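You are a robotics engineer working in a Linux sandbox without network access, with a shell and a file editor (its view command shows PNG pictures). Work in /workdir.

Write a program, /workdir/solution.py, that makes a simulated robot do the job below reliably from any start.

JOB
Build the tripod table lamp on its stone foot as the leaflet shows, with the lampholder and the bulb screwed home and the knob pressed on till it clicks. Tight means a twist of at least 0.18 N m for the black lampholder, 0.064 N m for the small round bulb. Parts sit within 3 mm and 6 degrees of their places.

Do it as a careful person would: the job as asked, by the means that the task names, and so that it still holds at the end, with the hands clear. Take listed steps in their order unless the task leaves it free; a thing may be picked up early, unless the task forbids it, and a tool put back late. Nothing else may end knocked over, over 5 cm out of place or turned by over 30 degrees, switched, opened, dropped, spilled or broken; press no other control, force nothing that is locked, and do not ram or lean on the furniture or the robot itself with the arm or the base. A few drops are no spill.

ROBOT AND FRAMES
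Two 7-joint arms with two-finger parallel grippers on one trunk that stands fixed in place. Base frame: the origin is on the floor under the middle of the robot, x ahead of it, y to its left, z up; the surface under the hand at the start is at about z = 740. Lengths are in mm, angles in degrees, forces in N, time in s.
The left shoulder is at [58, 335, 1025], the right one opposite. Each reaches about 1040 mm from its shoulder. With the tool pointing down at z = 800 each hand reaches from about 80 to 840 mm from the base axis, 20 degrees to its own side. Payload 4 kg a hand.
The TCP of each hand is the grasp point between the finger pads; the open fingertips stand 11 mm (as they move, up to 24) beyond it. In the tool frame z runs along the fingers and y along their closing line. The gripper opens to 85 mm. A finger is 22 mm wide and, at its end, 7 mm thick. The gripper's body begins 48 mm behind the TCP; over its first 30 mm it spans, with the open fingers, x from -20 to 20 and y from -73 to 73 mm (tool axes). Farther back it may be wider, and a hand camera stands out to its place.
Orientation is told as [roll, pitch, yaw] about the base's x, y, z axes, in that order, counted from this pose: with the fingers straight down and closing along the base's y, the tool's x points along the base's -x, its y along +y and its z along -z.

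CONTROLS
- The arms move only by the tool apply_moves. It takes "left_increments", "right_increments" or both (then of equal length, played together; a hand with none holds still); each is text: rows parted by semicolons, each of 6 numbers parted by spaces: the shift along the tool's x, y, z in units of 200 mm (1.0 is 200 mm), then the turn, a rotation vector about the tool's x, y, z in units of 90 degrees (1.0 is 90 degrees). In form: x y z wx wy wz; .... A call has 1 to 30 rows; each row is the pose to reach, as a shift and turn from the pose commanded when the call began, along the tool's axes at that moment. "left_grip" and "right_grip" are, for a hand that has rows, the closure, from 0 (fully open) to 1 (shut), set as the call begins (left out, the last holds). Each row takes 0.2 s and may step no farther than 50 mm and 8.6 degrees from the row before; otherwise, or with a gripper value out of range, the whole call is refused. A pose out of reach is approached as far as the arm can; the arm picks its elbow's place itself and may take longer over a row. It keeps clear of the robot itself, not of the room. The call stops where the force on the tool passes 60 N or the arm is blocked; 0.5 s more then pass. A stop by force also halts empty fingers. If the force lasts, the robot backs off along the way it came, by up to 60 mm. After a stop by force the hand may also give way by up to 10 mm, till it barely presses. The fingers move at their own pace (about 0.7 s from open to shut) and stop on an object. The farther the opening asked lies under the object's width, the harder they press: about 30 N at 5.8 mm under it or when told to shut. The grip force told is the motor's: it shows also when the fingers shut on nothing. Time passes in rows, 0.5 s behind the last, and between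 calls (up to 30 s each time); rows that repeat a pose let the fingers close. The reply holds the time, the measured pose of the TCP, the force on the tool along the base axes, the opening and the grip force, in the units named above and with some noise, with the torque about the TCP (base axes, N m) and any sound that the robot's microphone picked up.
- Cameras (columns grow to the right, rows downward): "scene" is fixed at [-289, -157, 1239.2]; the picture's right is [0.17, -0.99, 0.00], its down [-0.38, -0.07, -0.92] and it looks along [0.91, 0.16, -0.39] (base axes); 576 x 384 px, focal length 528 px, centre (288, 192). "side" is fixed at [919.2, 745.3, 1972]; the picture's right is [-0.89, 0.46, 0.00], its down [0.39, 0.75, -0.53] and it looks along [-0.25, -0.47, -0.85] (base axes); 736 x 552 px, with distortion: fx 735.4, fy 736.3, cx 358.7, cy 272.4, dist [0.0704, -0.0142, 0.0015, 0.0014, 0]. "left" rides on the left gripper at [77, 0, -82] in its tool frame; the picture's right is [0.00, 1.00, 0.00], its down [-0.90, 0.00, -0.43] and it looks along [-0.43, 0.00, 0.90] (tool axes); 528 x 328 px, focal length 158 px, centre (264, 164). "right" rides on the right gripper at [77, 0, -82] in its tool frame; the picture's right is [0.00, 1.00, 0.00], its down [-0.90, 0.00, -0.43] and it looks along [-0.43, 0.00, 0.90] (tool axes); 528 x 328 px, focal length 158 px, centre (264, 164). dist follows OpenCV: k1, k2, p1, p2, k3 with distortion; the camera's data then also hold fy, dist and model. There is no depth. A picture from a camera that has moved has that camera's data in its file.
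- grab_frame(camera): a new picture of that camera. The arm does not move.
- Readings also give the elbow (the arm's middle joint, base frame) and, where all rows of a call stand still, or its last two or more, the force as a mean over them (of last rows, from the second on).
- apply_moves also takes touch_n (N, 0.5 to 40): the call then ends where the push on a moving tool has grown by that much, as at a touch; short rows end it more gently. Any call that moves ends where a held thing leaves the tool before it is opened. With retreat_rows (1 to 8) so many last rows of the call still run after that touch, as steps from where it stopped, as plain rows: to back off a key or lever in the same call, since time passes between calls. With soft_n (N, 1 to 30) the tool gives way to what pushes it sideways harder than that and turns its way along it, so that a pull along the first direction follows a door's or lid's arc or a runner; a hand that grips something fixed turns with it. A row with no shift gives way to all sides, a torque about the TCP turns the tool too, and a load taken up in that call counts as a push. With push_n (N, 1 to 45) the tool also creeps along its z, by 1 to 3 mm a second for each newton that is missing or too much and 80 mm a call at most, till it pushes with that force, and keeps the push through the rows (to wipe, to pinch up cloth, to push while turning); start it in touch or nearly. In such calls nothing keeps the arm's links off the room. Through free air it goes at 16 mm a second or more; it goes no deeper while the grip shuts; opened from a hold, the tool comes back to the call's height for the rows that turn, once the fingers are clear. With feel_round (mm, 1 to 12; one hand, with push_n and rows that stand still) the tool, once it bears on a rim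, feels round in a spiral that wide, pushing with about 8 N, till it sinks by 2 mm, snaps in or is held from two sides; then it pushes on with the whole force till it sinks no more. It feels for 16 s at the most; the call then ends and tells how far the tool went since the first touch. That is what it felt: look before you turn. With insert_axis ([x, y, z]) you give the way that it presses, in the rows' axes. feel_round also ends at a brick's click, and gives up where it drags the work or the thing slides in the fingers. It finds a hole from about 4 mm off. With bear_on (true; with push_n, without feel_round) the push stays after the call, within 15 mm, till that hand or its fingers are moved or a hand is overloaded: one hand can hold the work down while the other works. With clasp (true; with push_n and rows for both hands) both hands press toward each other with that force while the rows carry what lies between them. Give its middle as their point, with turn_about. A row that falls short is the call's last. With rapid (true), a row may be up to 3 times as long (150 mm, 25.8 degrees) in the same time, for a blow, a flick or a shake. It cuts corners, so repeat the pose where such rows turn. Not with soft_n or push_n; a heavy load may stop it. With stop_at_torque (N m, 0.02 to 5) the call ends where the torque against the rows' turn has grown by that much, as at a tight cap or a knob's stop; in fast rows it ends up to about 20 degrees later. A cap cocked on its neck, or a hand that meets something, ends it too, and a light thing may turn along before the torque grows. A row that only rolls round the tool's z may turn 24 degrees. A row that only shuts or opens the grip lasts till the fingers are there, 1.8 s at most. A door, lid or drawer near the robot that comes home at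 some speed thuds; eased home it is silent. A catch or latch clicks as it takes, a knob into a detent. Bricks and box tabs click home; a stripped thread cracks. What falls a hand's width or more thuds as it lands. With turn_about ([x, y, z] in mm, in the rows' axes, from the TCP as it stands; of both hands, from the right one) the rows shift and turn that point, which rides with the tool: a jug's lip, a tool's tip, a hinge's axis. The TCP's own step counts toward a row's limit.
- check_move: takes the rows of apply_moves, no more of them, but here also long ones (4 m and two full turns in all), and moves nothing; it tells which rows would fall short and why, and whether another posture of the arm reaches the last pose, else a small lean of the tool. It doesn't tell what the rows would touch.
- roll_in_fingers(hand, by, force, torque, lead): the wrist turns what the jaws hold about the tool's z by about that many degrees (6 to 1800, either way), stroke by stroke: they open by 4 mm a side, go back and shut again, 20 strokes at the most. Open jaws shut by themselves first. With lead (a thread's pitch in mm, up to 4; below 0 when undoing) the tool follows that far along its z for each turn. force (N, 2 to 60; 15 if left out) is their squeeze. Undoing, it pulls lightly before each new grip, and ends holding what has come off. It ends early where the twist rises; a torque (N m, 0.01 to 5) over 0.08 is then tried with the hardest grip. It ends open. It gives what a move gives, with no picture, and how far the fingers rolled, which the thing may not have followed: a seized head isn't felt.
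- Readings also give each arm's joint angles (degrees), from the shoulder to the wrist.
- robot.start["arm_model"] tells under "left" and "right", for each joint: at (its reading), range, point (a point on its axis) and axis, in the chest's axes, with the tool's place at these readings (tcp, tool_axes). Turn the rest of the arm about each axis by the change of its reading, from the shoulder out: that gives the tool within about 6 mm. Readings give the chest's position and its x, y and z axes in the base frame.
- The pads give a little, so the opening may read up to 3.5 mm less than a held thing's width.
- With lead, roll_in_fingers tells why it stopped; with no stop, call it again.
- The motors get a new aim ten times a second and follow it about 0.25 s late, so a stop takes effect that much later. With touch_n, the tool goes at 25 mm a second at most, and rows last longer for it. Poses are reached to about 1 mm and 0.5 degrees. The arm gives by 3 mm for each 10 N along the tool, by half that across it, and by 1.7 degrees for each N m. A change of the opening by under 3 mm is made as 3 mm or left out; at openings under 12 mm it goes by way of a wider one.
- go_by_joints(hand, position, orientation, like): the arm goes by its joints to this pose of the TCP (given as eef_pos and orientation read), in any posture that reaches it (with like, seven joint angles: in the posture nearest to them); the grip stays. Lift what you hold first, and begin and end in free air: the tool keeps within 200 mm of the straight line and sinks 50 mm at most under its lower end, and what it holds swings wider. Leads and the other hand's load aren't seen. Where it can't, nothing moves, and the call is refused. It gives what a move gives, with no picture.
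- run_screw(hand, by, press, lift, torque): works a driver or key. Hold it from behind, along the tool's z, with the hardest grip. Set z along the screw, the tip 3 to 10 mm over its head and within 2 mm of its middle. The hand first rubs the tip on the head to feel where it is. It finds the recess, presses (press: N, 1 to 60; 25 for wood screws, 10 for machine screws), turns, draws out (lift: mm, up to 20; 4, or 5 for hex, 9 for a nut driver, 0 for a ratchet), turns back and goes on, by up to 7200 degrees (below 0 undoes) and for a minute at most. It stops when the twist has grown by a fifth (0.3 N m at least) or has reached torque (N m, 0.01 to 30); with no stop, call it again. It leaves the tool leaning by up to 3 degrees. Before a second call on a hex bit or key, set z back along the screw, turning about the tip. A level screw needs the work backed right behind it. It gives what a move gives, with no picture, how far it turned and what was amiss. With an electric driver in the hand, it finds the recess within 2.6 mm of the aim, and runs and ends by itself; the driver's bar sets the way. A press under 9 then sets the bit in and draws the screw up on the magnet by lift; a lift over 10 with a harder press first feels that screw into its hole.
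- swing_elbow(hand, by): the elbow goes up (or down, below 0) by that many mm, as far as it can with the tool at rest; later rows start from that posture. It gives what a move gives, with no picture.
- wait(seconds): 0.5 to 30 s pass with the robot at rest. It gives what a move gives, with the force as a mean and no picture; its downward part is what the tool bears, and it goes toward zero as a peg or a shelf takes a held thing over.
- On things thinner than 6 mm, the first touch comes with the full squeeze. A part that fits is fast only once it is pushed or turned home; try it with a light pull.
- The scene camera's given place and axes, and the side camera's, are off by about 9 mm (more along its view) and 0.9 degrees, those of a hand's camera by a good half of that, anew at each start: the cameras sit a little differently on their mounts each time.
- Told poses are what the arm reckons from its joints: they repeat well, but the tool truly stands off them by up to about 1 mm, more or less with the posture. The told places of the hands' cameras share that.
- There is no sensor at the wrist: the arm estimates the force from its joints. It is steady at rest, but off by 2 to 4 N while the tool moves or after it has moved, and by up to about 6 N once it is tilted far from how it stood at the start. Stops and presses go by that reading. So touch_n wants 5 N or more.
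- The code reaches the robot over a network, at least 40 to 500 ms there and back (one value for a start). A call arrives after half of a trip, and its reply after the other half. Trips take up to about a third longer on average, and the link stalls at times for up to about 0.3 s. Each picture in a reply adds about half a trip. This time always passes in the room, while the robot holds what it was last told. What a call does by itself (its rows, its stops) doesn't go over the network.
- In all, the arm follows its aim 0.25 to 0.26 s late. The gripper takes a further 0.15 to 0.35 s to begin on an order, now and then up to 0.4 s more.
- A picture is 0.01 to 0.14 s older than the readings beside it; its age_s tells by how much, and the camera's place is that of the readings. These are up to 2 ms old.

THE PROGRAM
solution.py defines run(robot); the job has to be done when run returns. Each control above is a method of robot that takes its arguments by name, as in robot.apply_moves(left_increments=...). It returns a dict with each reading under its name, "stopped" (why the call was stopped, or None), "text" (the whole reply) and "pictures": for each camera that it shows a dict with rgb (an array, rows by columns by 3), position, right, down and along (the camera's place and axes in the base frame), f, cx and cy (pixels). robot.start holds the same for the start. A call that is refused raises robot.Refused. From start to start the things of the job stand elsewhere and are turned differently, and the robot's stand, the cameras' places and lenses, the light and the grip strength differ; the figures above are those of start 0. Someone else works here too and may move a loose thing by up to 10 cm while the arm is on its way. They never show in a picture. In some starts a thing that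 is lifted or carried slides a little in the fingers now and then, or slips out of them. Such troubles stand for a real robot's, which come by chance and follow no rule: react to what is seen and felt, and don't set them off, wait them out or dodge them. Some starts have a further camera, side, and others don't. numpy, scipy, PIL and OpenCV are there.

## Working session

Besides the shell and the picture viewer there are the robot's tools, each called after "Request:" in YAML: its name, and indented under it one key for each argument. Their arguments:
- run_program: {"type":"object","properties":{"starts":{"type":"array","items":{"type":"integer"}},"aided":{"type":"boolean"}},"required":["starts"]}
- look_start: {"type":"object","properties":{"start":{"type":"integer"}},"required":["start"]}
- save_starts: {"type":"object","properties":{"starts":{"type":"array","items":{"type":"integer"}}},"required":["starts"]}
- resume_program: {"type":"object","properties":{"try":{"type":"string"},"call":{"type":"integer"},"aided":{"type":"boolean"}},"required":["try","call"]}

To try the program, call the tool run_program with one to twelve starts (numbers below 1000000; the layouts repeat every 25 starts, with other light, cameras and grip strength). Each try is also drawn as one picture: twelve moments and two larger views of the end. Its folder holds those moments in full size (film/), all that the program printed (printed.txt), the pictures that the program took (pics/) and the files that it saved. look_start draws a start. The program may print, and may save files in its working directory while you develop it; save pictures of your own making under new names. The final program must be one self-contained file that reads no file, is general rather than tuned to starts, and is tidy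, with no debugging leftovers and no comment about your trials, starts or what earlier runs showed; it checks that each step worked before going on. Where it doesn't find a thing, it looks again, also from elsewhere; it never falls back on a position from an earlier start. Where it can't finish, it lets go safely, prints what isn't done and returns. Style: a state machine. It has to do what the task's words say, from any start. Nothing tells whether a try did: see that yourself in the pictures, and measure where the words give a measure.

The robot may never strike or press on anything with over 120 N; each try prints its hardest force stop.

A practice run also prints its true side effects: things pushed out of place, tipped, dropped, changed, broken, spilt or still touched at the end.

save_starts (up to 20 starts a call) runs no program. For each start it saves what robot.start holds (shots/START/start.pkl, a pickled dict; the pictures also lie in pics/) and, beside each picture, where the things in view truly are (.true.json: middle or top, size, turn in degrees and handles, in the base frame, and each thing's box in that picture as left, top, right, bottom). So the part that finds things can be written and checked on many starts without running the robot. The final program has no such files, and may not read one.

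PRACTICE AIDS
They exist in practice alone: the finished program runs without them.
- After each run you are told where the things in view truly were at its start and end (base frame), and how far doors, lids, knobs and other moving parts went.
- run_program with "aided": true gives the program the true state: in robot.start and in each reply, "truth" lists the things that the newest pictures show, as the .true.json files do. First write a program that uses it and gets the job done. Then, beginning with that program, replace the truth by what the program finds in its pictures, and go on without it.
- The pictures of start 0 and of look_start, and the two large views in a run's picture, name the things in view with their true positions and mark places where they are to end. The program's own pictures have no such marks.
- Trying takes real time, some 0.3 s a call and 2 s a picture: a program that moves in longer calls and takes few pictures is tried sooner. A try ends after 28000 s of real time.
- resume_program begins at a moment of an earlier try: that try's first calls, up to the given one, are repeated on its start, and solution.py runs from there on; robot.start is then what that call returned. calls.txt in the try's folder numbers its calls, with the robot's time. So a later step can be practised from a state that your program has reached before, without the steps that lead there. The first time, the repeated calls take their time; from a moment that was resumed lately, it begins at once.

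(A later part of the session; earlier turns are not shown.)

```bash
cd /workdir; cat src/c_vision.py
```

```text
# ---------------------------------------------------------------- seeing

def band(values, low, high, soft):
    return np.clip(np.minimum(values - low, high - values) / soft + 0.5, 0, 1)


# Each colour is a range of lightness, redness and yellowness: logarithms, counted from the table's wood.
COLOURS = {
    "table": ((-0.55, 0.4), (-0.04, 0.04), (-0.08, 0.12)),
    "stone": ((-0.5, 0.3), (-0.14, -0.02), (-0.27, -0.09)),
    "wood": ((-0.85, -0.24), (0.005, 0.11), (-0.07, 0.11)),
    "oak": ((-0.9, 0.25), (0.04, 0.2), (0.09, 0.42)),
    "tan": ((-0.9, 0.4), (0.045, 0.3), (0.06, 0.6)),
    "brass": ((-1.2, 1.0), (-0.1, 0.3), (0.24, 2.0)),
    "navy": ((-3.0, -0.35), (-0.4, 0.0), (-2.0, -0.21)),
    "white": ((-0.08, 1.0), (-0.13, 0.02), (-0.3, -0.07)),
    "opal": ((-1.0, 1.0), (-0.13, 0.0), (-0.28, -0.07)),
    "black": ((-4.0, -0.35), (-0.2, 0.01), (-0.4, -0.08)),
    "cream": ((-0.22, 0.6), (-0.08, 0.04), (-0.13, 0.1)),
    "walnut": ((-1.3, -0.1), (0.11, 0.5), (0.03, 0.33)),
}


class Thing:
    """A thing of the job and where it was last seen."""

    def __init__(self, name, frame, shape=None, members=()):
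        self.name, self.frame, self.members = name, frame, {name, *members}
        self.kind = name.split()[0]
        self.shape = shape or SHAPES[self.kind]

    def at(self, frame):
        return Thing(self.name, frame, self.shape, self.members)

    @property
    def cloud(self):
        return self.frame.out(self.shape.cloud)


class Mount:
    """How a hand's camera truly sits on its tool, and how far its focal length is off."""

    def __init__(self):
        self.offset = np.zeros(7)
        self.known = self.fitted = False

    @property
    def frame(self):
        return CAMERA_MOUNT * Frame(self.offset[:3], turn(self.offset[3:6]))


# Points on a thing's edges: their normals in the picture, how far along these an edge was found, and how strong it is.
Edges = collections.namedtuple("Edges", "points normals shift strength weight step")


class View:
    """A picture of a hand's camera, with the tool's pose and what it held at that time."""

    def __init__(self, picture, mount, tool, opening, load=None):
        self.mount, self.tool, self.opening, self.loads = mount, tool, opening, [load] if load else []
        self.focal, self.centre = picture["f"], np.array([picture["cx"], picture["cy"]]) - 0.5
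        self.image = cv2.GaussianBlur(np.asarray(picture["rgb"], np.float32), (0, 0), 0.6)
        self.size = np.array(self.image.shape[1::-1])
        self.maps = {}
        self.tones = self.relative_tones()

    def relative_tones(self):
        logs = np.log(self.image + 4)
        tones = np.dstack([logs.mean(axis=2), logs[..., 0] - logs[..., 1], logs[..., :2].mean(axis=2) - logs[..., 2]])
        upper = tones[:self.size[1] * 3 // 5].reshape(-1, 3)
        lit = upper[upper[:, 0] > np.percentile(upper[:, 0], 35)]
        wooden = lit[lit[:, 2] > np.percentile(lit[:, 2], 90) - 0.12]
        return tones - np.median(wooden, axis=0) + (0.05, 0, 0)

    @property
    def camera(self):
        return self.tool * self.mount.frame

    def project(self, points):
        """Pixels and depths of points in the base frame."""
        local = self.camera.into(points)
        depth = local[..., 2]
        return local[..., :2] / np.maximum(depth, 3)[..., None] * (self.focal + self.mount.offset[6]) + self.centre, depth

    def inside(self, pixels, depth, border=3):
        return np.all((pixels > border) & (pixels < self.size - 1 - border), axis=-1) & (depth > 25)

    def rgb_at(self, pixels):
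        return cv2.remap(self.image, pixels.astype(np.float32), None, cv2.INTER_CUBIC, borderMode=cv2.BORDER_REPLICATE)

    def colour(self, name):
        """How much of this colour there is at each pixel; an edge counts as a colour too."""
        if name == "edge" and name not in self.maps:
            steps = np.sqrt(sum(np.sum(slope ** 2, axis=2) for slope in np.gradient(self.image, axis=(0, 1))))
            self.maps[name] = cv2.GaussianBlur(np.clip((steps - 4) / 8, 0, 1), (0, 0), 0.8)
        if name not in self.maps:
            light, red, yellow = np.moveaxis(self.tones, -1, 0)
            glare = 0.7 * np.clip(light - 0.05, 0, 0.5) * (name == "brass")
            self.maps[name] = np.prod([band(tone, *limits, soft) for tone, limits, soft in
                                       zip((light, red, yellow + glare), COLOURS[name], (0.2, 0.04, 0.06))], axis=0)
        return self.maps[name]

    def clear(self):
        """Where the picture is not covered by the hand or its load."""
        if "clear" not in self.maps:
            mask = np.ones(self.image.shape[:2], np.uint8)
            bodies = [self.tool.out(solid.corners) for solid in finger_solids(self.opening) + HAND_BODY[:1]]
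            for corners in bodies + [load.frame.out(solid.corners) for load in self.loads for solid in load.shape.solids]:
                pixels = self.project(corners)[0].clip(-3000, 3000)
                cv2.fillConvexPoly(mask, cv2.convexHull(pixels.astype(np.int32)), 0)
            self.maps["clear"] = cv2.erode(mask, np.ones((3, 3), np.uint8), iterations=2 if self.mount.known else 7)
        return self.maps["clear"]

    def blank(self, thing):
        """Takes no more notice of the colours where this thing is, but for a top that a part could lie on."""
        for solid in thing.shape.solids[thing.name in ("foot", *TRAYS):]:
            pixels, depth = self.project(thing.frame.out(solid.skin(25)))
            if np.any(depth > 25):
                hull = cv2.convexHull(np.round(pixels[depth > 25]).astype(np.int32))
                cv2.fillConvexPoly(self.clear(), hull, 0)
                cv2.polylines(self.clear(), [hull], True, 0, 2)

    def sample(self, name, points):
        """The share of a colour at these points, and whether they are in view."""
        pixels, depth = self.project(points)
        u, v = np.moveaxis(np.round(pixels.clip(0, self.size - 1)).astype(int), -1, 0)
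        return self.colour(name)[v, u], self.inside(pixels, depth) & (self.clear()[v, u] > 0)

    def hidden(self, points, others):
        eye = self.camera.p
        hidden = np.zeros(len(points), bool)
        for solid in finger_solids(self.opening) + HAND_BODY[:1]:
            hidden |= solid.hides(self.tool.into(points), self.tool.into(eye), 1.5 if self.mount.known else 5)
        for other in others:
            local, local_eye = other.frame.into(points), other.frame.into(eye)
            rays = unit(local - local_eye)
            for solid in other.shape.solids:
                near = np.linalg.norm(np.cross(rays, solid.middle - local_eye), axis=1) < solid.extent + 2
                if near.any():
                    hidden[near] |= solid.hides(local[near], local_eye, 1.0) & (solid.distance(local[near]) > 1.2)
        return hidden

    def edges(self, thing, reach, others=()):
        """Looks for a thing's edges near where they should be."""
        frame = thing.frame
        points, tangents, outward, steps, weights = thing.shape.outline(frame.into(self.camera.p))
        points, tangents, outward = frame.out(points), tangents @ frame.R.T, outward @ frame.R.T
        pixels, depth = self.project(points)
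        along = self.project(points + tangents * 0.5)[0] - pixels
        keep = self.inside(pixels, depth) & (np.linalg.norm(along, axis=1) > 0.1 * self.focal / np.maximum(depth, 1))
        if thing.name != "pads":
            keep &= ~self.hidden(points, [thing] + [other for other in [*others, *self.loads] if other.name not in thing.members])
        if not keep.any():
            return Edges(points[keep], pixels[keep], depth[keep], depth[keep], weights[keep], steps[keep])
        points, pixels, along, outward, steps = points[keep], pixels[keep], unit(along[keep]), outward[keep], steps[keep]
        normals = along[:, ::-1] * (1, -1)
        normals *= np.where(np.sum((self.project(points + outward * 0.5)[0] - pixels) * normals, axis=1) < 0, -1, 1)[:, None]
        offsets = np.arange(-reach - 1, reach + 1.01, 0.25)
        profile = 0
        for slide in (-0.7, 0, 0.7):
            profile = profile + self.rgb_at(pixels[:, None] + normals[:, None] * offsets[:, None] + along[:, None] * slide) / 3
        change, offsets = profile[:, :-4] - profile[:, 4:], offsets[2:-2]
        size = np.linalg.norm(change, axis=2)
        agree = np.einsum("nkc,nc->nk", change, steps) / (size + 1e-6)
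        size = size * np.where(steps.any(axis=1)[:, None], np.clip(0.3 + 2 * agree, 0.15, 1), 1)
        peaks = (size[:, 1:-1] >= size[:, 2:]) & (size[:, 1:-1] > size[:, :-2])
        merit = peaks * size[:, 1:-1] ** 0.7 * np.exp(-0.5 * (offsets[1:-1] / reach) ** 2)
        rows, best = np.arange(len(points)), merit.argmax(axis=1) + 1
        before, peak, after = size[rows, best - 1], size[rows, best], size[rows, best + 1]
        shift = offsets[best] + 0.125 * (before - after) / np.minimum(before - 2 * peak + after, -1e-6)
        found = merit.max(axis=1) > 0
        return Edges(points, normals, np.where(found, shift, 0), np.where(found, peak, 0), weights[keep], steps)

    def pulls(self, points, normals):
        """How far each edge moves along its normal in the picture for a shift of its point, and for the focal length."""
        camera = self.camera
        local = camera.into(points)
        across = np.sum(local[:, :2] * normals, axis=1) / local[:, 2]
        return (np.column_stack([normals, -across]) * (self.focal / local[:, 2:])) @ camera.R.T, across


ON_TABLE = (30, 30, 0, 0, 0, 30)
MOUNT_SPREAD = np.array([3.5, 3.5, 7, 0.5, 0.5, 0.5, 0.8])
EDGE_NOISE = 0.45


def fit(views, freedom, reaches, others=(), axes=EYE, mounts=(), pivot=None):
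    """Moves things until their edges lie on those in the pictures.

    freedom maps each thing to the spread of its shift along, and turn about, the given axes.
    The mounts that are named are adjusted too, and then the finger pads count as well.
    """
    things, mounts = list(freedom), list(mounts)
    spread = np.concatenate([np.array(freedom[t], float) for t in things] + [MOUNT_SPREAD for _ in mounts]
                            + [np.full(3, 0.35 if mounts else 0.0) for _ in views])
    state = np.zeros(len(spread))
    first_mount, first_view = 6 * len(things), 6 * len(things) + 7 * len(mounts)
    for k, mount in enumerate(mounts):
        state[first_mount + 7 * k:first_mount + 7 * k + 7] = mount.offset
    centres = [t.frame.p.copy() if pivot is None else t.frame.out(pivot) for t in things]
    free = spread > 0
    for reach in reaches:
        blocks, misses, weights = [], [], []
        for v, view in enumerate(views):
            pads = [Thing("pads", view.tool, pads_shape(view.opening))] if view.mount in mounts and view.opening > 40 else []
            for k, thing in enumerate(things + pads):
                points, normals, shift, strength, trust, _ = view.edges(thing, reach, others)
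                pull, across = view.pulls(points, normals)
                block = np.zeros((len(points), len(spread)))
                if k < len(things):
                    block[:, 6 * k:6 * k + 6] = np.hstack([pull @ axes, np.radians(np.cross(points - centres[k], pull)) @ axes])
                    block[:, first_view + 3 * v:first_view + 3 * v + 3] = -pull
                    shift = shift + pull @ state[first_view + 3 * v:first_view + 3 * v + 3]
                if view.mount in mounts:
                    camera, m = view.camera, first_mount + 7 * mounts.index(view.mount)
                    swing = np.radians(np.cross(points - camera.p, pull))
                    block[:, m:m + 7] = np.column_stack([-pull @ camera.R, -swing @ camera.R, across])
                blocks.append(block)
                misses.append(shift)
                weights.append(trust * np.clip((strength - 2) / 14, 0, 1) / EDGE_NOISE ** 2)
        if not blocks:
            return
        block, miss, weight = np.vstack(blocks)[:, free], np.concatenate(misses), np.concatenate(weights)
        move, prior = np.zeros(free.sum()), 1 / spread[free] ** 2
        for _ in range(6):
            robust = weight / (1 + ((miss - block @ move) / max(0.35, reach / 4)) ** 2)
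            move = np.linalg.solve(block.T @ (block * robust[:, None]) + np.diag(prior), block.T @ (robust * miss) - prior * state[free])
        step = np.zeros(len(spread))
        step[free] = move
        state += step
        for k, thing in enumerate(things):
            shift, spin = axes @ step[6 * k:6 * k + 3], turn(axes @ step[6 * k + 3:6 * k + 6])
            thing.frame = Frame(centres[k] + shift + spin @ (thing.frame.p - centres[k]), spin @ thing.frame.R)
            centres[k] = centres[k] + shift
        for k, mount in enumerate(mounts):
            mount.offset = state[first_mount + 7 * k:first_mount + 7 * k + 7].copy()


def seat_camera(views):
    """A first fit of one camera's mount: to the fingers, which alone stay the same in all its pictures."""
    view = copy.copy(views[0])
    view.image = np.percentile([v.image for v in views], 60, axis=0).astype(np.float32)
    tries = []
    for along in (0, -9, 9):
        view.mount.offset = np.r_[0, 0, along, np.zeros(4)]
        fit([view], {}, (12, 8, 5, 3, 2), mounts=[view.mount])
        tries.append((support([view], Thing("pads", view.tool, pads_shape(view.opening)))[0], view.mount.offset))
    view.mount.offset = max(tries, key=lambda entry: entry[0])[1]
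    view.mount.known = True


def support(views, thing, others=(), slack=1.0):
    """The share of a thing's edges that the pictures show where they should be, and how many were in view."""
    hits = []
    for view in views:
        edges = view.edges(thing, slack + 0.5, others)
        hits.append((np.abs(edges.shift) < slack) * np.clip((edges.strength - 4) / 5, 0, 1))
    hits = np.concatenate(hits)
    return (float(hits.mean()) if len(hits) else 0.0), len(hits)


SLIDES = grid(np.arange(-6, 6.1, 0.5), np.arange(-8, 12.1), np.arange(-10, 10.1))
NO_SLIDES = grid(*[np.linspace(-0.4, 0.4, 5)] * 3)
SLIDE_SPREAD = np.array([2.5, 4.0, 4.0])


def swung(points, angles):
    """The points turned about y by each of these angles."""
    c, s, (x, y, z) = np.cos(np.radians(angles)), np.sin(np.radians(angles)), np.moveaxis(points, -1, 0)
    return np.stack(np.broadcast_arrays(x * c + z * s, y, z * c - x * s), axis=-1)


class Imprint:
    """The edges of a held part just as the hand's own camera first saw them, to tell later how it has slid.

    A slide is a shift along the tool's x and z, and a turn about its closing line.
    """

    def __init__(self, view, load):
        self.shape = WHOLE[load.kind]
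        edges = view.edges(Thing(load.name, load.frame, self.shape), 2.0)
        pull, sure = view.pulls(edges.points, edges.normals)[0], np.clip((edges.strength - 4) / 6, 0, 1)
        self.points = load.frame.into(edges.points + pull * (sure * edges.shift / np.sum(pull ** 2, axis=1))[:, None])
        self.normals, self.yellow = edges.normals, edges.step @ YELLOW > 0.9
        self.weights = np.where(self.yellow, 4.0, 0.4 + 0.6 * sure)

    def scores(self, view, hold, slides, touch):
        shifts, angles = np.insert(slides[:, None, :2], 1, 0, axis=2), slides[:, 2:]
        pixels = view.project(view.tool.out(swung(hold.out(self.points), angles) + shifts))[0]
        rgb = np.array([view.rgb_at(pixels + self.normals * k) for k in (-1.5, -0.5, 0.5, 1.5)])
        inner, edge, outer = np.linalg.norm(np.diff(rgb, axis=0), axis=-1)
        centred = np.exp(-0.8 * ((outer - inner) / (edge + 3)) ** 2) * np.clip(2 * edge / (inner + outer + 1e-3), 0, 1) ** 2
        evidence = centred * edge / (edge + 8)
        eyes = hold.into(swung(view.mount.frame.p - shifts, -angles))[:, 0]
        for k in np.flatnonzero(self.yellow):
            yellowness = np.log((rgb[::3, :, k, :2].mean(axis=-1) + 15) / (rgb[::3, :, k, 2] + 15))
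            evidence[:, k] *= np.clip((yellowness[0] - yellowness[1] - 0.02) / 0.06, 0, 1)
            evidence[:, k] *= ~self.shape.solids[-1].hides(eyes, self.points[k], 1.0)
        scores = 40 * evidence @ self.weights / self.weights.sum() - 0.5 * np.sum((slides / SLIDE_SPREAD) ** 2, axis=1)
        if touch:
            misses = touch[0].out(swung(hold.p, angles) + shifts)[:, 0, 2] - touch[1]
            scores -= np.minimum(0.5 * (misses / 1.2) ** 2, 4.5)
        return scores

    def slide(self, view, hold, touch=None):
        """The likeliest slide from this hold, and by how much it beats none. A touch is a tool pose and the part's height in it."""
        best = np.zeros(3)
        for steps in (SLIDES, *(grid(*[np.linspace(-size, size, 9)] * 3) for size in (1.1, 0.4))):
            scores = self.scores(view, hold, best + steps, touch)
            best = best + steps[scores.argmax()]
        return Frame((best[0], 0, best[1]), turn((0, best[2], 0))), scores.max() - self.scores(view, hold, NO_SLIDES, touch).max()


def slide_from_aside(view, tool, opening, load):
    """How a load has slid in another hand's fingers, by a picture from its side: (the share of its edges seen, the slide)."""
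    hand = Thing("hand", tool, Shape(0, 0))
    hand.shape.solids = hand_solids(opening + 4)
    hold, found = tool.inverse() * load.frame, []
    for z, angle in itertools.product((-3, 3, 9), range(-15, 16, 3)):
        thing = Thing(load.name, tool * Frame(UP * z, turn((0, angle, 0))) * hold, WHOLE[load.kind])
        fit([view], {thing: (4, 0, 4, 0, 4, 0)}, (3, 2, 1.5), [hand], tool.R, pivot=hold.inverse().p)
        slide = tool.inverse() * thing.frame * hold.inverse()
        found.append((support([view], thing, [hand], 0.7)[0], slide))
    return max(found, key=lambda entry: entry[0] - 0.003 * norm(entry[1].p))


def likeness(views, shape, places, axes=EYE, patches=None):
    """How well the colours in the pictures agree with the shape standing at each of these places, with these axes or each its own."""
    score, scale = np.zeros(len(places)), 0.0
    for colour, points, weight in patches or shape.patches:
        at = places[:, None] + points @ np.swapaxes(axes, -1, -2)
        total, count = np.zeros(len(places)), np.zeros(len(places))
        for view in views:
            share, seen = view.sample(colour, at)
            trust = seen * np.minimum(1.0, 400 / np.linalg.norm(places - view.camera.p, axis=1))[:, None] ** 3
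            total += (share * trust).sum(axis=1)
            count += trust.sum(axis=1)
        score += weight * total / (count + 0.12 * len(points))
        scale += max(weight, 0)
    return score / scale


def scan(views, shape, places, turns, count=3):
    """The likeliest frames of a shape among these places and turns, by colour."""
    rough_patches = [(colour, points[::max(1, len(points) // 4)], weight) for colour, points, weight in shape.patches[:2]]
    found = []
    for axes in turns:
        rough = likeness(views, shape, places, axes, rough_patches)
        likely = places[np.argsort(-rough)[:300 + 3000 // len(turns)]]
        scores = likeness(views, shape, likely, axes)
        found += [(scores[i], likely[i], axes) for i in np.argsort(-scores)[:200]]
    best = []
    for _, place, axes in sorted(found, key=lambda entry: -entry[0]):
        if all(norm(place - other.p) > 0.5 * max(shape.radius, 15) for other in best):
            best.append(Frame(place, axes))
            if len(best) == count:
                break
    return best


def tumbled(views, thing, middle):
    """A thing's frame, shifted and tipped about its middle to where the colours agree best: by ever narrower random tries."""
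    random, mean, spread = np.random.default_rng(0), np.array([0, 0, 5.0, 0, 0, 0]), np.diag([7.0, 7, 7, 14, 14, 8]) ** 2
    for _ in range(9):
        tries = np.vstack([mean, random.multivariate_normal(mean, spread, 500)])
        axes = Rotation.from_rotvec(tries[:, 3:], degrees=True).as_matrix() @ thing.frame.R
        places = thing.frame.out(middle) + tries[:, :3] - axes @ middle
        order = np.argsort(-likeness(views, thing.shape, places, axes))
        mean, spread = tries[order[:40]].mean(axis=0), 0.8 * np.cov(tries[order[:40]].T) + 0.3 * spread
    return Frame(places[order[0]], axes[order[0]])


def yaws(angles):
    return [turn((0, 0, angle)) for angle in angles]


def lightness(views, points):
    """The mean lightness that the pictures show at these points."""
    total, count = 0.0, 1e-6
    for view in views:
        pixels, depth = view.project(points)
        u, v = np.moveaxis(np.round(pixels.clip(0, view.size - 1)).astype(int), -1, 0)
        trust = view.inside(pixels, depth) * view.clear()[v, u] / np.maximum(depth, 100) ** 2 * 1e5
        total, count = total + view.tones[v, u, 0] * trust, count + trust
    return total / count


# The three marks that tell how a round thing is turned: their radii, their height, and whether they are light or dark.
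MARKS = {"foot": ((48, 51, 54), FOOT_TOP, -1), "shade": (range(38, 70, 5), 91.5, 1)}


def turn_by_marks(views, thing, radii, z, sign):
    """Turns a thing so that its three marks lie where the pictures are lightest (sign 1) or darkest (sign -1)."""
    angles = np.arange(-60, 60, 1.5)
    marks = np.array([[heading(angle + mark) * r + UP * z for mark in SOCKET_ANGLES for r in radii] for angle in angles])
    thing.frame = spun(thing.frame, angles[np.argmax(sign * lightness(views, thing.frame.out(marks)).mean(axis=1))])


def turn_by_shaft(views, foot):
    """Turns the foot by thirds till its shaft is where the pictures show one; tells whether that was plain to see."""
    frames = [spun(foot.frame, angle) for angle in (0, 120, 240)]
    strengths = [np.concatenate([view.edges(Thing("shaft", frame), 1.5, [foot]).strength for view in views]) for frame in frames]
    marks = np.array([np.median(strength) if len(strength) else 0.0 for strength in strengths])
    foot.frame = frames[marks.argmax()]
    log("shaft", marks)  #dbg
    return marks.max() > 1.8 * np.median(marks) + 1


def area(centre, half, spacing, z):
    steps = np.arange(-(half // spacing), half // spacing + 1) * spacing
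    x, y = np.meshgrid(centre[0] + steps, centre[1] + steps)
    return np.column_stack([x.ravel(), y.ravel(), np.full(x.size, float(z))])
```

```bash
cd /workdir; cat src/d_arm.py src/e_scene.py
```

```text
# ---------------------------------------------------------------- arms

WRIST_BACK = 310.0
UPPER_ARM, FOREARM = 420.8, 314.4
WRIST_REACH = (255.0, 730.0)
FULL_OPENING = 85.0


def rows_text(rows):
    return ";".join(" ".join("%.5f" % v for v in row) for row in rows)


class Arm:
    """One arm: keeps its commanded pose and turns tool poses into rows."""

    def __init__(self, robot, side):
        self.robot, self.side, self.reply = robot, side, robot.start
        model = robot.start["arm_model"][side]
        chest = Frame(robot.start["chest position"], np.array(robot.start["chest axes"]).T)
        self.shoulder = chest.out(model["point"][1])
        self.outward = np.sign(self.shoulder[1])
        self.roll_sign = -np.sign(np.dot(model["axis"][6], model["tool_axes"][2]))
        self.aim = self.measured()
        self.clicked = False

    def read(self, key):
        return self.reply[self.side + "_" + key]

    @property
    def tool(self):
        R = Rotation.from_euler("xyz", self.read("orientation"), degrees=True).as_matrix()
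        return Frame(self.read("eef_pos"), R @ np.diag([-1.0, 1.0, -1.0]))

    @property
    def opening(self):
        return float(self.read("opening"))

    @property
    def force(self):
        return np.array(self.read("wrist_force"), float)

    def measured(self):
        tool = self.tool
        rough = self.bearing_to(tool) + self.roll_sign * self.read("joint angles")[6]
        azimuth = rough + wrap(bearing(tool.R[:, 1]) + 90 - rough)
        pose = Pose(tool.p, azimuth, np.degrees(np.arctan2(tool.R[2, 0], -tool.R[2, 2])))
        pose.R = tool.R
        return pose

    def trim(self, point=(0, 0, 0)):
        """In free air: takes up what lies between the commanded pose and the measured one, at this point of the tool."""
        if norm(turn_of(self.tool.R @ self.aim.R.T)) > 0.7:
            self.aim = self.measured()
        else:
            self.aim = copy.copy(self.aim)
            self.aim.p = self.aim.p + self.tool.out(point) - self.aim.out(point)

    def wrist(self, pose):
        return pose.p - pose.R[:, 2] * WRIST_BACK - self.shoulder

    def bearing_to(self, pose):
        return bearing(self.wrist(pose))

    def twist(self, pose):
        """How far the hand is rolled from the middle of its range at this pose."""
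        return wrap(pose.azimuth - self.bearing_to(pose))

    def unwound(self, pose):
        """The same pose, its azimuth counted the way round that the wrist can roll."""
        return Pose(pose.p, self.bearing_to(pose) + self.twist(pose), pose.tilt)

    def ease(self, pose):
        """How far inside its reach and its joints' ranges the arm is at this pose, in about mm."""
        wrist = self.wrist(pose)
        span = norm(wrist)
        corner = np.arccos(np.clip((span ** 2 + FOREARM ** 2 - UPPER_ARM ** 2) / (2 * span * FOREARM), -1, 1))
        slope = np.arcsin(wrist[2] / span) - corner
        forearm = heading(bearing(wrist)) * np.cos(slope) + UP * np.sin(slope)
        x, y, z = pose.R.T
        hinge = np.cross(z, forearm)
        bend = np.degrees(np.arccos(np.clip(forearm @ z, -1, 1)))
        bend_down = np.degrees(np.arctan2(hinge @ heading(bearing(wrist) - 90), forearm @ z))
        roll, way = np.degrees(np.arctan2(hinge @ x, hinge @ y)), bearing(wrist) * self.outward
        return min(WRIST_REACH[1] - span, span - WRIST_REACH[0], 3 * (114 - bend), 3 * (bend_down - 5),
                   2 * (158 - max(abs(roll), abs(self.twist(pose)))), norm(wrist[:2]) - 130,
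                   3 * (115 - way), 3 * (68 + way), wrist[1] * self.outward + 620)

    def polar(self, pose):
        """A pose told by its wrist's bearing and distance, the TCP's height, the twist and the tilt."""
        return np.array([self.bearing_to(pose), norm(self.wrist(pose)[:2]), pose.p[2], pose.azimuth - self.bearing_to(pose), pose.tilt])

    def from_polar(self, polar, least=0.0):
        """The pose told that way; rolled back, and drawn in or out, as far as it takes to be in reach."""
        way, distance, z, twist, tilt = polar
        azimuth = way + np.clip(twist, -150, 150)
        back = tool_axes(azimuth, tilt)[:, 2] * WRIST_BACK
        rise = z - back[2] - self.shoulder[2]
        limits = np.sqrt(np.maximum((np.array(WRIST_REACH) + (least + 1, -least - 1)) ** 2 - rise ** 2, 0))
        for change in (*sorted(range(-240, 240, 8), key=abs), 0):
            pose = Pose(self.shoulder + heading(way) * (np.clip(distance, *limits) + change) + back, azimuth, tilt).at_height(z)
            if self.ease(pose) >= least:
                break
        return pose

    def within_reach(self, pose, least=0.0):
        return pose if self.ease(pose) >= least else self.from_polar(self.polar(pose), least)

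    def poses_along(self, waypoints, step, turn_step):
        poses, last = [], self.aim
        for pose in waypoints:
            swing = np.hypot(pose.azimuth - last.azimuth, pose.tilt - last.tilt)
            count = int(max(1, np.ceil(norm(pose.p - last.p) / step), np.ceil(swing / turn_step)))
            poses += [last.toward(pose, (i + 1) / count) for i in range(count)]
            last = pose
        return poses

    def rows_to(self, poses):
        rows, last = [], np.zeros(3)
        for pose in poses:
            short = turn_of(self.aim.R.T @ pose.R)
            last = min((short, short - 360 * unit(short)), key=lambda way: norm(way - last))
            rows.append(np.r_[self.aim.into(pose.p) / 200, last / 90])
        return rows_text(rows)

    def play(self, poses, opening=None, **options):
        """One call of apply_moves; returns why it stopped, or None."""
        options[self.side + "_increments"] = self.rows_to(poses)
        if opening is not None:
            options[self.side + "_grip"] = float(np.clip(1 - opening / FULL_OPENING, 0, 1))
        self.reply = self.robot.apply_moves(**options)
        stopped = self.reply["stopped"]
        if not stopped:
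            self.aim = poses[-1]
        elif "row's line" in stopped:
            line = poses[-1].p - self.aim.p
            self.aim = self.aim.toward(poses[-1], (self.tool.p - self.aim.p) @ line / max(line @ line, 1e-6))
        else:
            self.aim = self.measured()
        self.clicked |= any(sound in self.reply["text"] for sound in ("snap", "click"))
        return stopped

    def follow(self, waypoints, step=45.0, turn_step=8.2, opening=None, **options):
        """Goes through the waypoints; returns why it stopped, or None."""
        poses = self.poses_along(waypoints, step, turn_step)
        for i in range(0, len(poses), 30):
            stopped = self.play(poses[i:i + 30], opening, **options)
            if stopped:
                return stopped
            if norm(self.aim.p - self.tool.p) > 8:
                return "fell short"
        return None

    def set_opening(self, opening):
        self.play([self.aim], opening)

    def rest(self, seconds=0.5):
        self.reply = self.robot.wait(seconds=seconds)

    def go_by_joints(self, pose, like):
        """In free air: goes to a pose, in the posture nearest to these joint angles."""
        angles = Rotation.from_matrix(pose.R @ np.diag([-1.0, 1.0, -1.0])).as_euler("xyz", degrees=True)
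        try:
            self.reply = self.robot.go_by_joints(hand=self.side, position=pose.p.tolist(), orientation=angles.tolist(), like=list(like))
        except self.robot.Refused:
            log("go_by_joints refused")  #dbg
            return False
        self.aim = self.measured() if self.reply["stopped"] else self.unwound(pose)
        return not self.reply["stopped"]

    def reset_aim(self):
        """Makes the pose that is measured the one that is commanded."""
        self.aim = self.measured()
        self.go_by_joints(self.aim, self.read("joint angles"))


# ---------------------------------------------------------------- the scene

CELL = 4.0
MAP_CORNER, MAP_SIZE = np.array([-400.0, -1200.0]), np.array([480, 600])
TRAVEL_MARGIN = 12.0
TRAVEL_FLOOR = TABLE_Z + ROD_TOP + 30


class Scene:
    """The things on the table. A rider stands in a tray or on the foot, and goes where that goes."""

    def __init__(self):
        self.things, self.riders, self.last_seen = {}, {}, {}
        self.unseen_top = TABLE_Z + SHAPES["leaflet"].height
        self.ground = None

    def __getitem__(self, name):
        return self.things[name]

    def copy(self):
        scene = copy.copy(self)
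        scene.things, scene.riders = {name: thing.at(thing.frame) for name, thing in self.things.items()}, dict(self.riders)
        return scene

    def mark_ground(self):
        """Takes it that all things have been seen, and that there is table between them."""
        outline = self.cloud() * (1, 1, 0)
        self.unseen_top, self.ground = TABLE_Z, Solid(np.vstack([outline, outline + UP * 2 * TABLE_Z]))

    def place(self, name, frame, shape=None):
        """The thing stands by itself at this frame."""
        self.riders.pop(name, None)
        if shape or name not in self.things:
            self.things[name] = Thing(name, frame, shape)
        self.things[name].frame = frame
        for rider, (base, slot) in self.riders.items():
            if base == name:
                self.things[rider].frame = frame * slot

    def seat(self, name, base, slot):
        self.place(name, self.things[base].frame * slot, SHAPES[name.split()[0]])
        self.riders[name] = (base, slot)

    def remove(self, name):
        self.riders.pop(name, None)
        self.last_seen[name] = self.things.pop(name).frame

    def base_of(self, name):
        return self.riders[name][0] if name in self.riders else name

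    def slots(self, base):
        return {name: slot for name, (other, slot) in self.riders.items() if other == base}

    def group(self, name):
        """The thing together with what stands in or on it, as one."""
        thing = self.things[name]
        return joined(name, thing.frame, self.slots(name)) if self.slots(name) else thing.at(thing.frame)

    def groups(self, without=()):
        return [self.group(name) for name in self.things if name not in self.riders and name not in without]

    def standing(self, without=()):
        return [thing for name, thing in self.things.items() if name not in without]

    def cloud(self, without=()):
        return np.vstack([np.zeros((0, 3))] + [thing.cloud for thing in self.standing(without)])


def joined(base, frame, slots):
    pieces = [(SHAPES[name.split()[0]], slot, 0.5) for name, slot in slots.items()]
    pieces.insert(len(pieces) if base in TRAYS else 0, (SHAPES[base.split()[0]], Frame(), 1.0))
    shape = Shape(SHAPES[base.split()[0]].radius, max(piece.height + slot.p[2] for piece, slot, _ in pieces))
    for piece in pieces:
        shape.include(*piece)
    return Thing(base, frame, shape, slots)


class Heights:
    """The tops of all things as a map, grown by a margin."""

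    def __init__(self, cloud, floor=TABLE_Z, margin=TRAVEL_MARGIN):
        tops = np.full(MAP_SIZE, floor, np.float32)
        np.maximum.at(tops, self.cells(cloud), cloud[:, 2])
        size = 2 * int(np.ceil(margin / CELL)) + 1
        self.tops = cv2.dilate(tops, cv2.getStructuringElement(cv2.MORPH_ELLIPSE, (size, size))) + margin
        self.margin = margin

    def free(self, places):
        """Those of these places that lie on top, with nothing on them."""
        return places[np.abs(self.tops[self.cells(places)] - self.margin - places[:, 2]) < 2]

    def surfaces(self, places):
        """These places, and those above them on top of whatever stands there."""
        tops = np.column_stack([places[:, :2], self.tops[self.cells(places)] - self.margin])
        return np.vstack([places, tops[tops[:, 2] > places[:, 2] + 2]])

    @staticmethod
    def cells(points):
        return tuple(((points[:, :2] - MAP_CORNER) / CELL).astype(int).clip(0, MAP_SIZE - 1).T)

    def lift(self, pose, skin):
        """How much higher the hand and its load must be to pass over everything."""
        points = pose.out(skin)
        return float((self.tops[self.cells(points)] - points[:, 2]).max())

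    def above(self, pose, skin):
        return pose.shifted(UP * max(0.0, self.lift(pose, skin)))


def clearance(pose, opening, cloud, cap=15.0):
    """The gap between the hand and the nearest of these points, or between its body and the table."""
    local = pose.into(cloud)
    local = local[(np.abs(local[:, 0] - 24) < 84 + cap) & (np.abs(local[:, 1]) < 75 + cap) & (local[:, 2] < 25 + cap)]
    gap = min(cap, pose.out(BODY_CORNERS)[:, 2].min() - TABLE_Z)
    for solid in hand_solids(opening):
        low, high = solid.corners.min(axis=0) - cap, solid.corners.max(axis=0) + cap
        near = local[np.all((local > low) & (local < high), axis=1)]
        if len(near):
            gap = min(gap, float(solid.distance(near).min()))
    return gap


def routes(arm, start, goal, skin):
    """Ways from one pose to another, as (rise, crossing, descent, whether it is a roomy one); the roomier ones first."""
    a, b = arm.polar(start), arm.polar(goal)
    extent = max(norm(goal.p - start.p), 3 * abs(b[3] - a[3]), 5 * abs(b[4] - a[4]), 10 * abs(b[0] - a[0]))
    if extent < 130:
        yield [], [start.toward(goal, share) for share in np.linspace(0, 1, int(extent / 12) + 2)[1:]], [], True
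    level = max(a[2], b[2])
    floor = max(level, TRAVEL_FLOOR - min(((pose.out(skin) - pose.p)[:, 2].min() for pose in (start, goal))))
    high, low = list(floor + np.arange(0, 200, 30)), list(np.arange(floor - 30, level - 1, -30))
    plain, bowed = ((0, 0), (0, 1)), ((-70, 0), (70, 0), (-150, 0))
    for heights, shapes in ((high, plain), (high, bowed), (low, plain + bowed)):
        for z, (bow, upright) in itertools.product(heights, shapes):
            shares = np.linspace(0, 1, int((extent + 3 * abs(bow)) / 12) + 2)
            way = a + (b - a) * shares[:, None]
            way[:, 1] += bow * np.sin(np.pi * shares)
            way[:, 2] = z
            way[:, 4] *= 1 - upright * np.sin(np.pi * shares)
            crossing = [arm.from_polar(polar) for polar in way]
            rise = [arm.from_polar(np.r_[a[:2], h, a[3:]]) for h in np.arange(z, a[2] + 3, -14)[::-1]]
            descent = [arm.from_polar(np.r_[b[:2], h, b[3:]]) for h in np.arange(z - 14, b[2] + 3, -14)]
            yield rise, crossing[1:], descent + [goal], heights is high and not bow
    for offsets in np.random.default_rng(0).uniform((-12, -130, 0, 0, 0), (12, 60, 200, 0, 0), (300, 2, 5)):
        up, down = a + offsets[0], b + offsets[1]
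        yield *([arm.from_polar(polar) for polar in np.linspace(p, q, count)[1:]] for p, q, count in
                ((a, up, 16), (up, down, int(extent / 12) + 16))), [arm.from_polar(polar) for polar in np.linspace(down, b, 16)[1:-1]] + [goal], False


def find_route(arm, start, goal, skin, heights):
    """The first way that is in reach and clear of everything, or None."""
    least = min(0.0, arm.ease(start), arm.ease(goal)) - 3
    for route in routes(arm, start, goal, skin):
        if all(arm.ease(pose) >= least and heights.lift(pose, skin) < 2 for stretch in route[:3] for pose in stretch):
            return route
    return None
```

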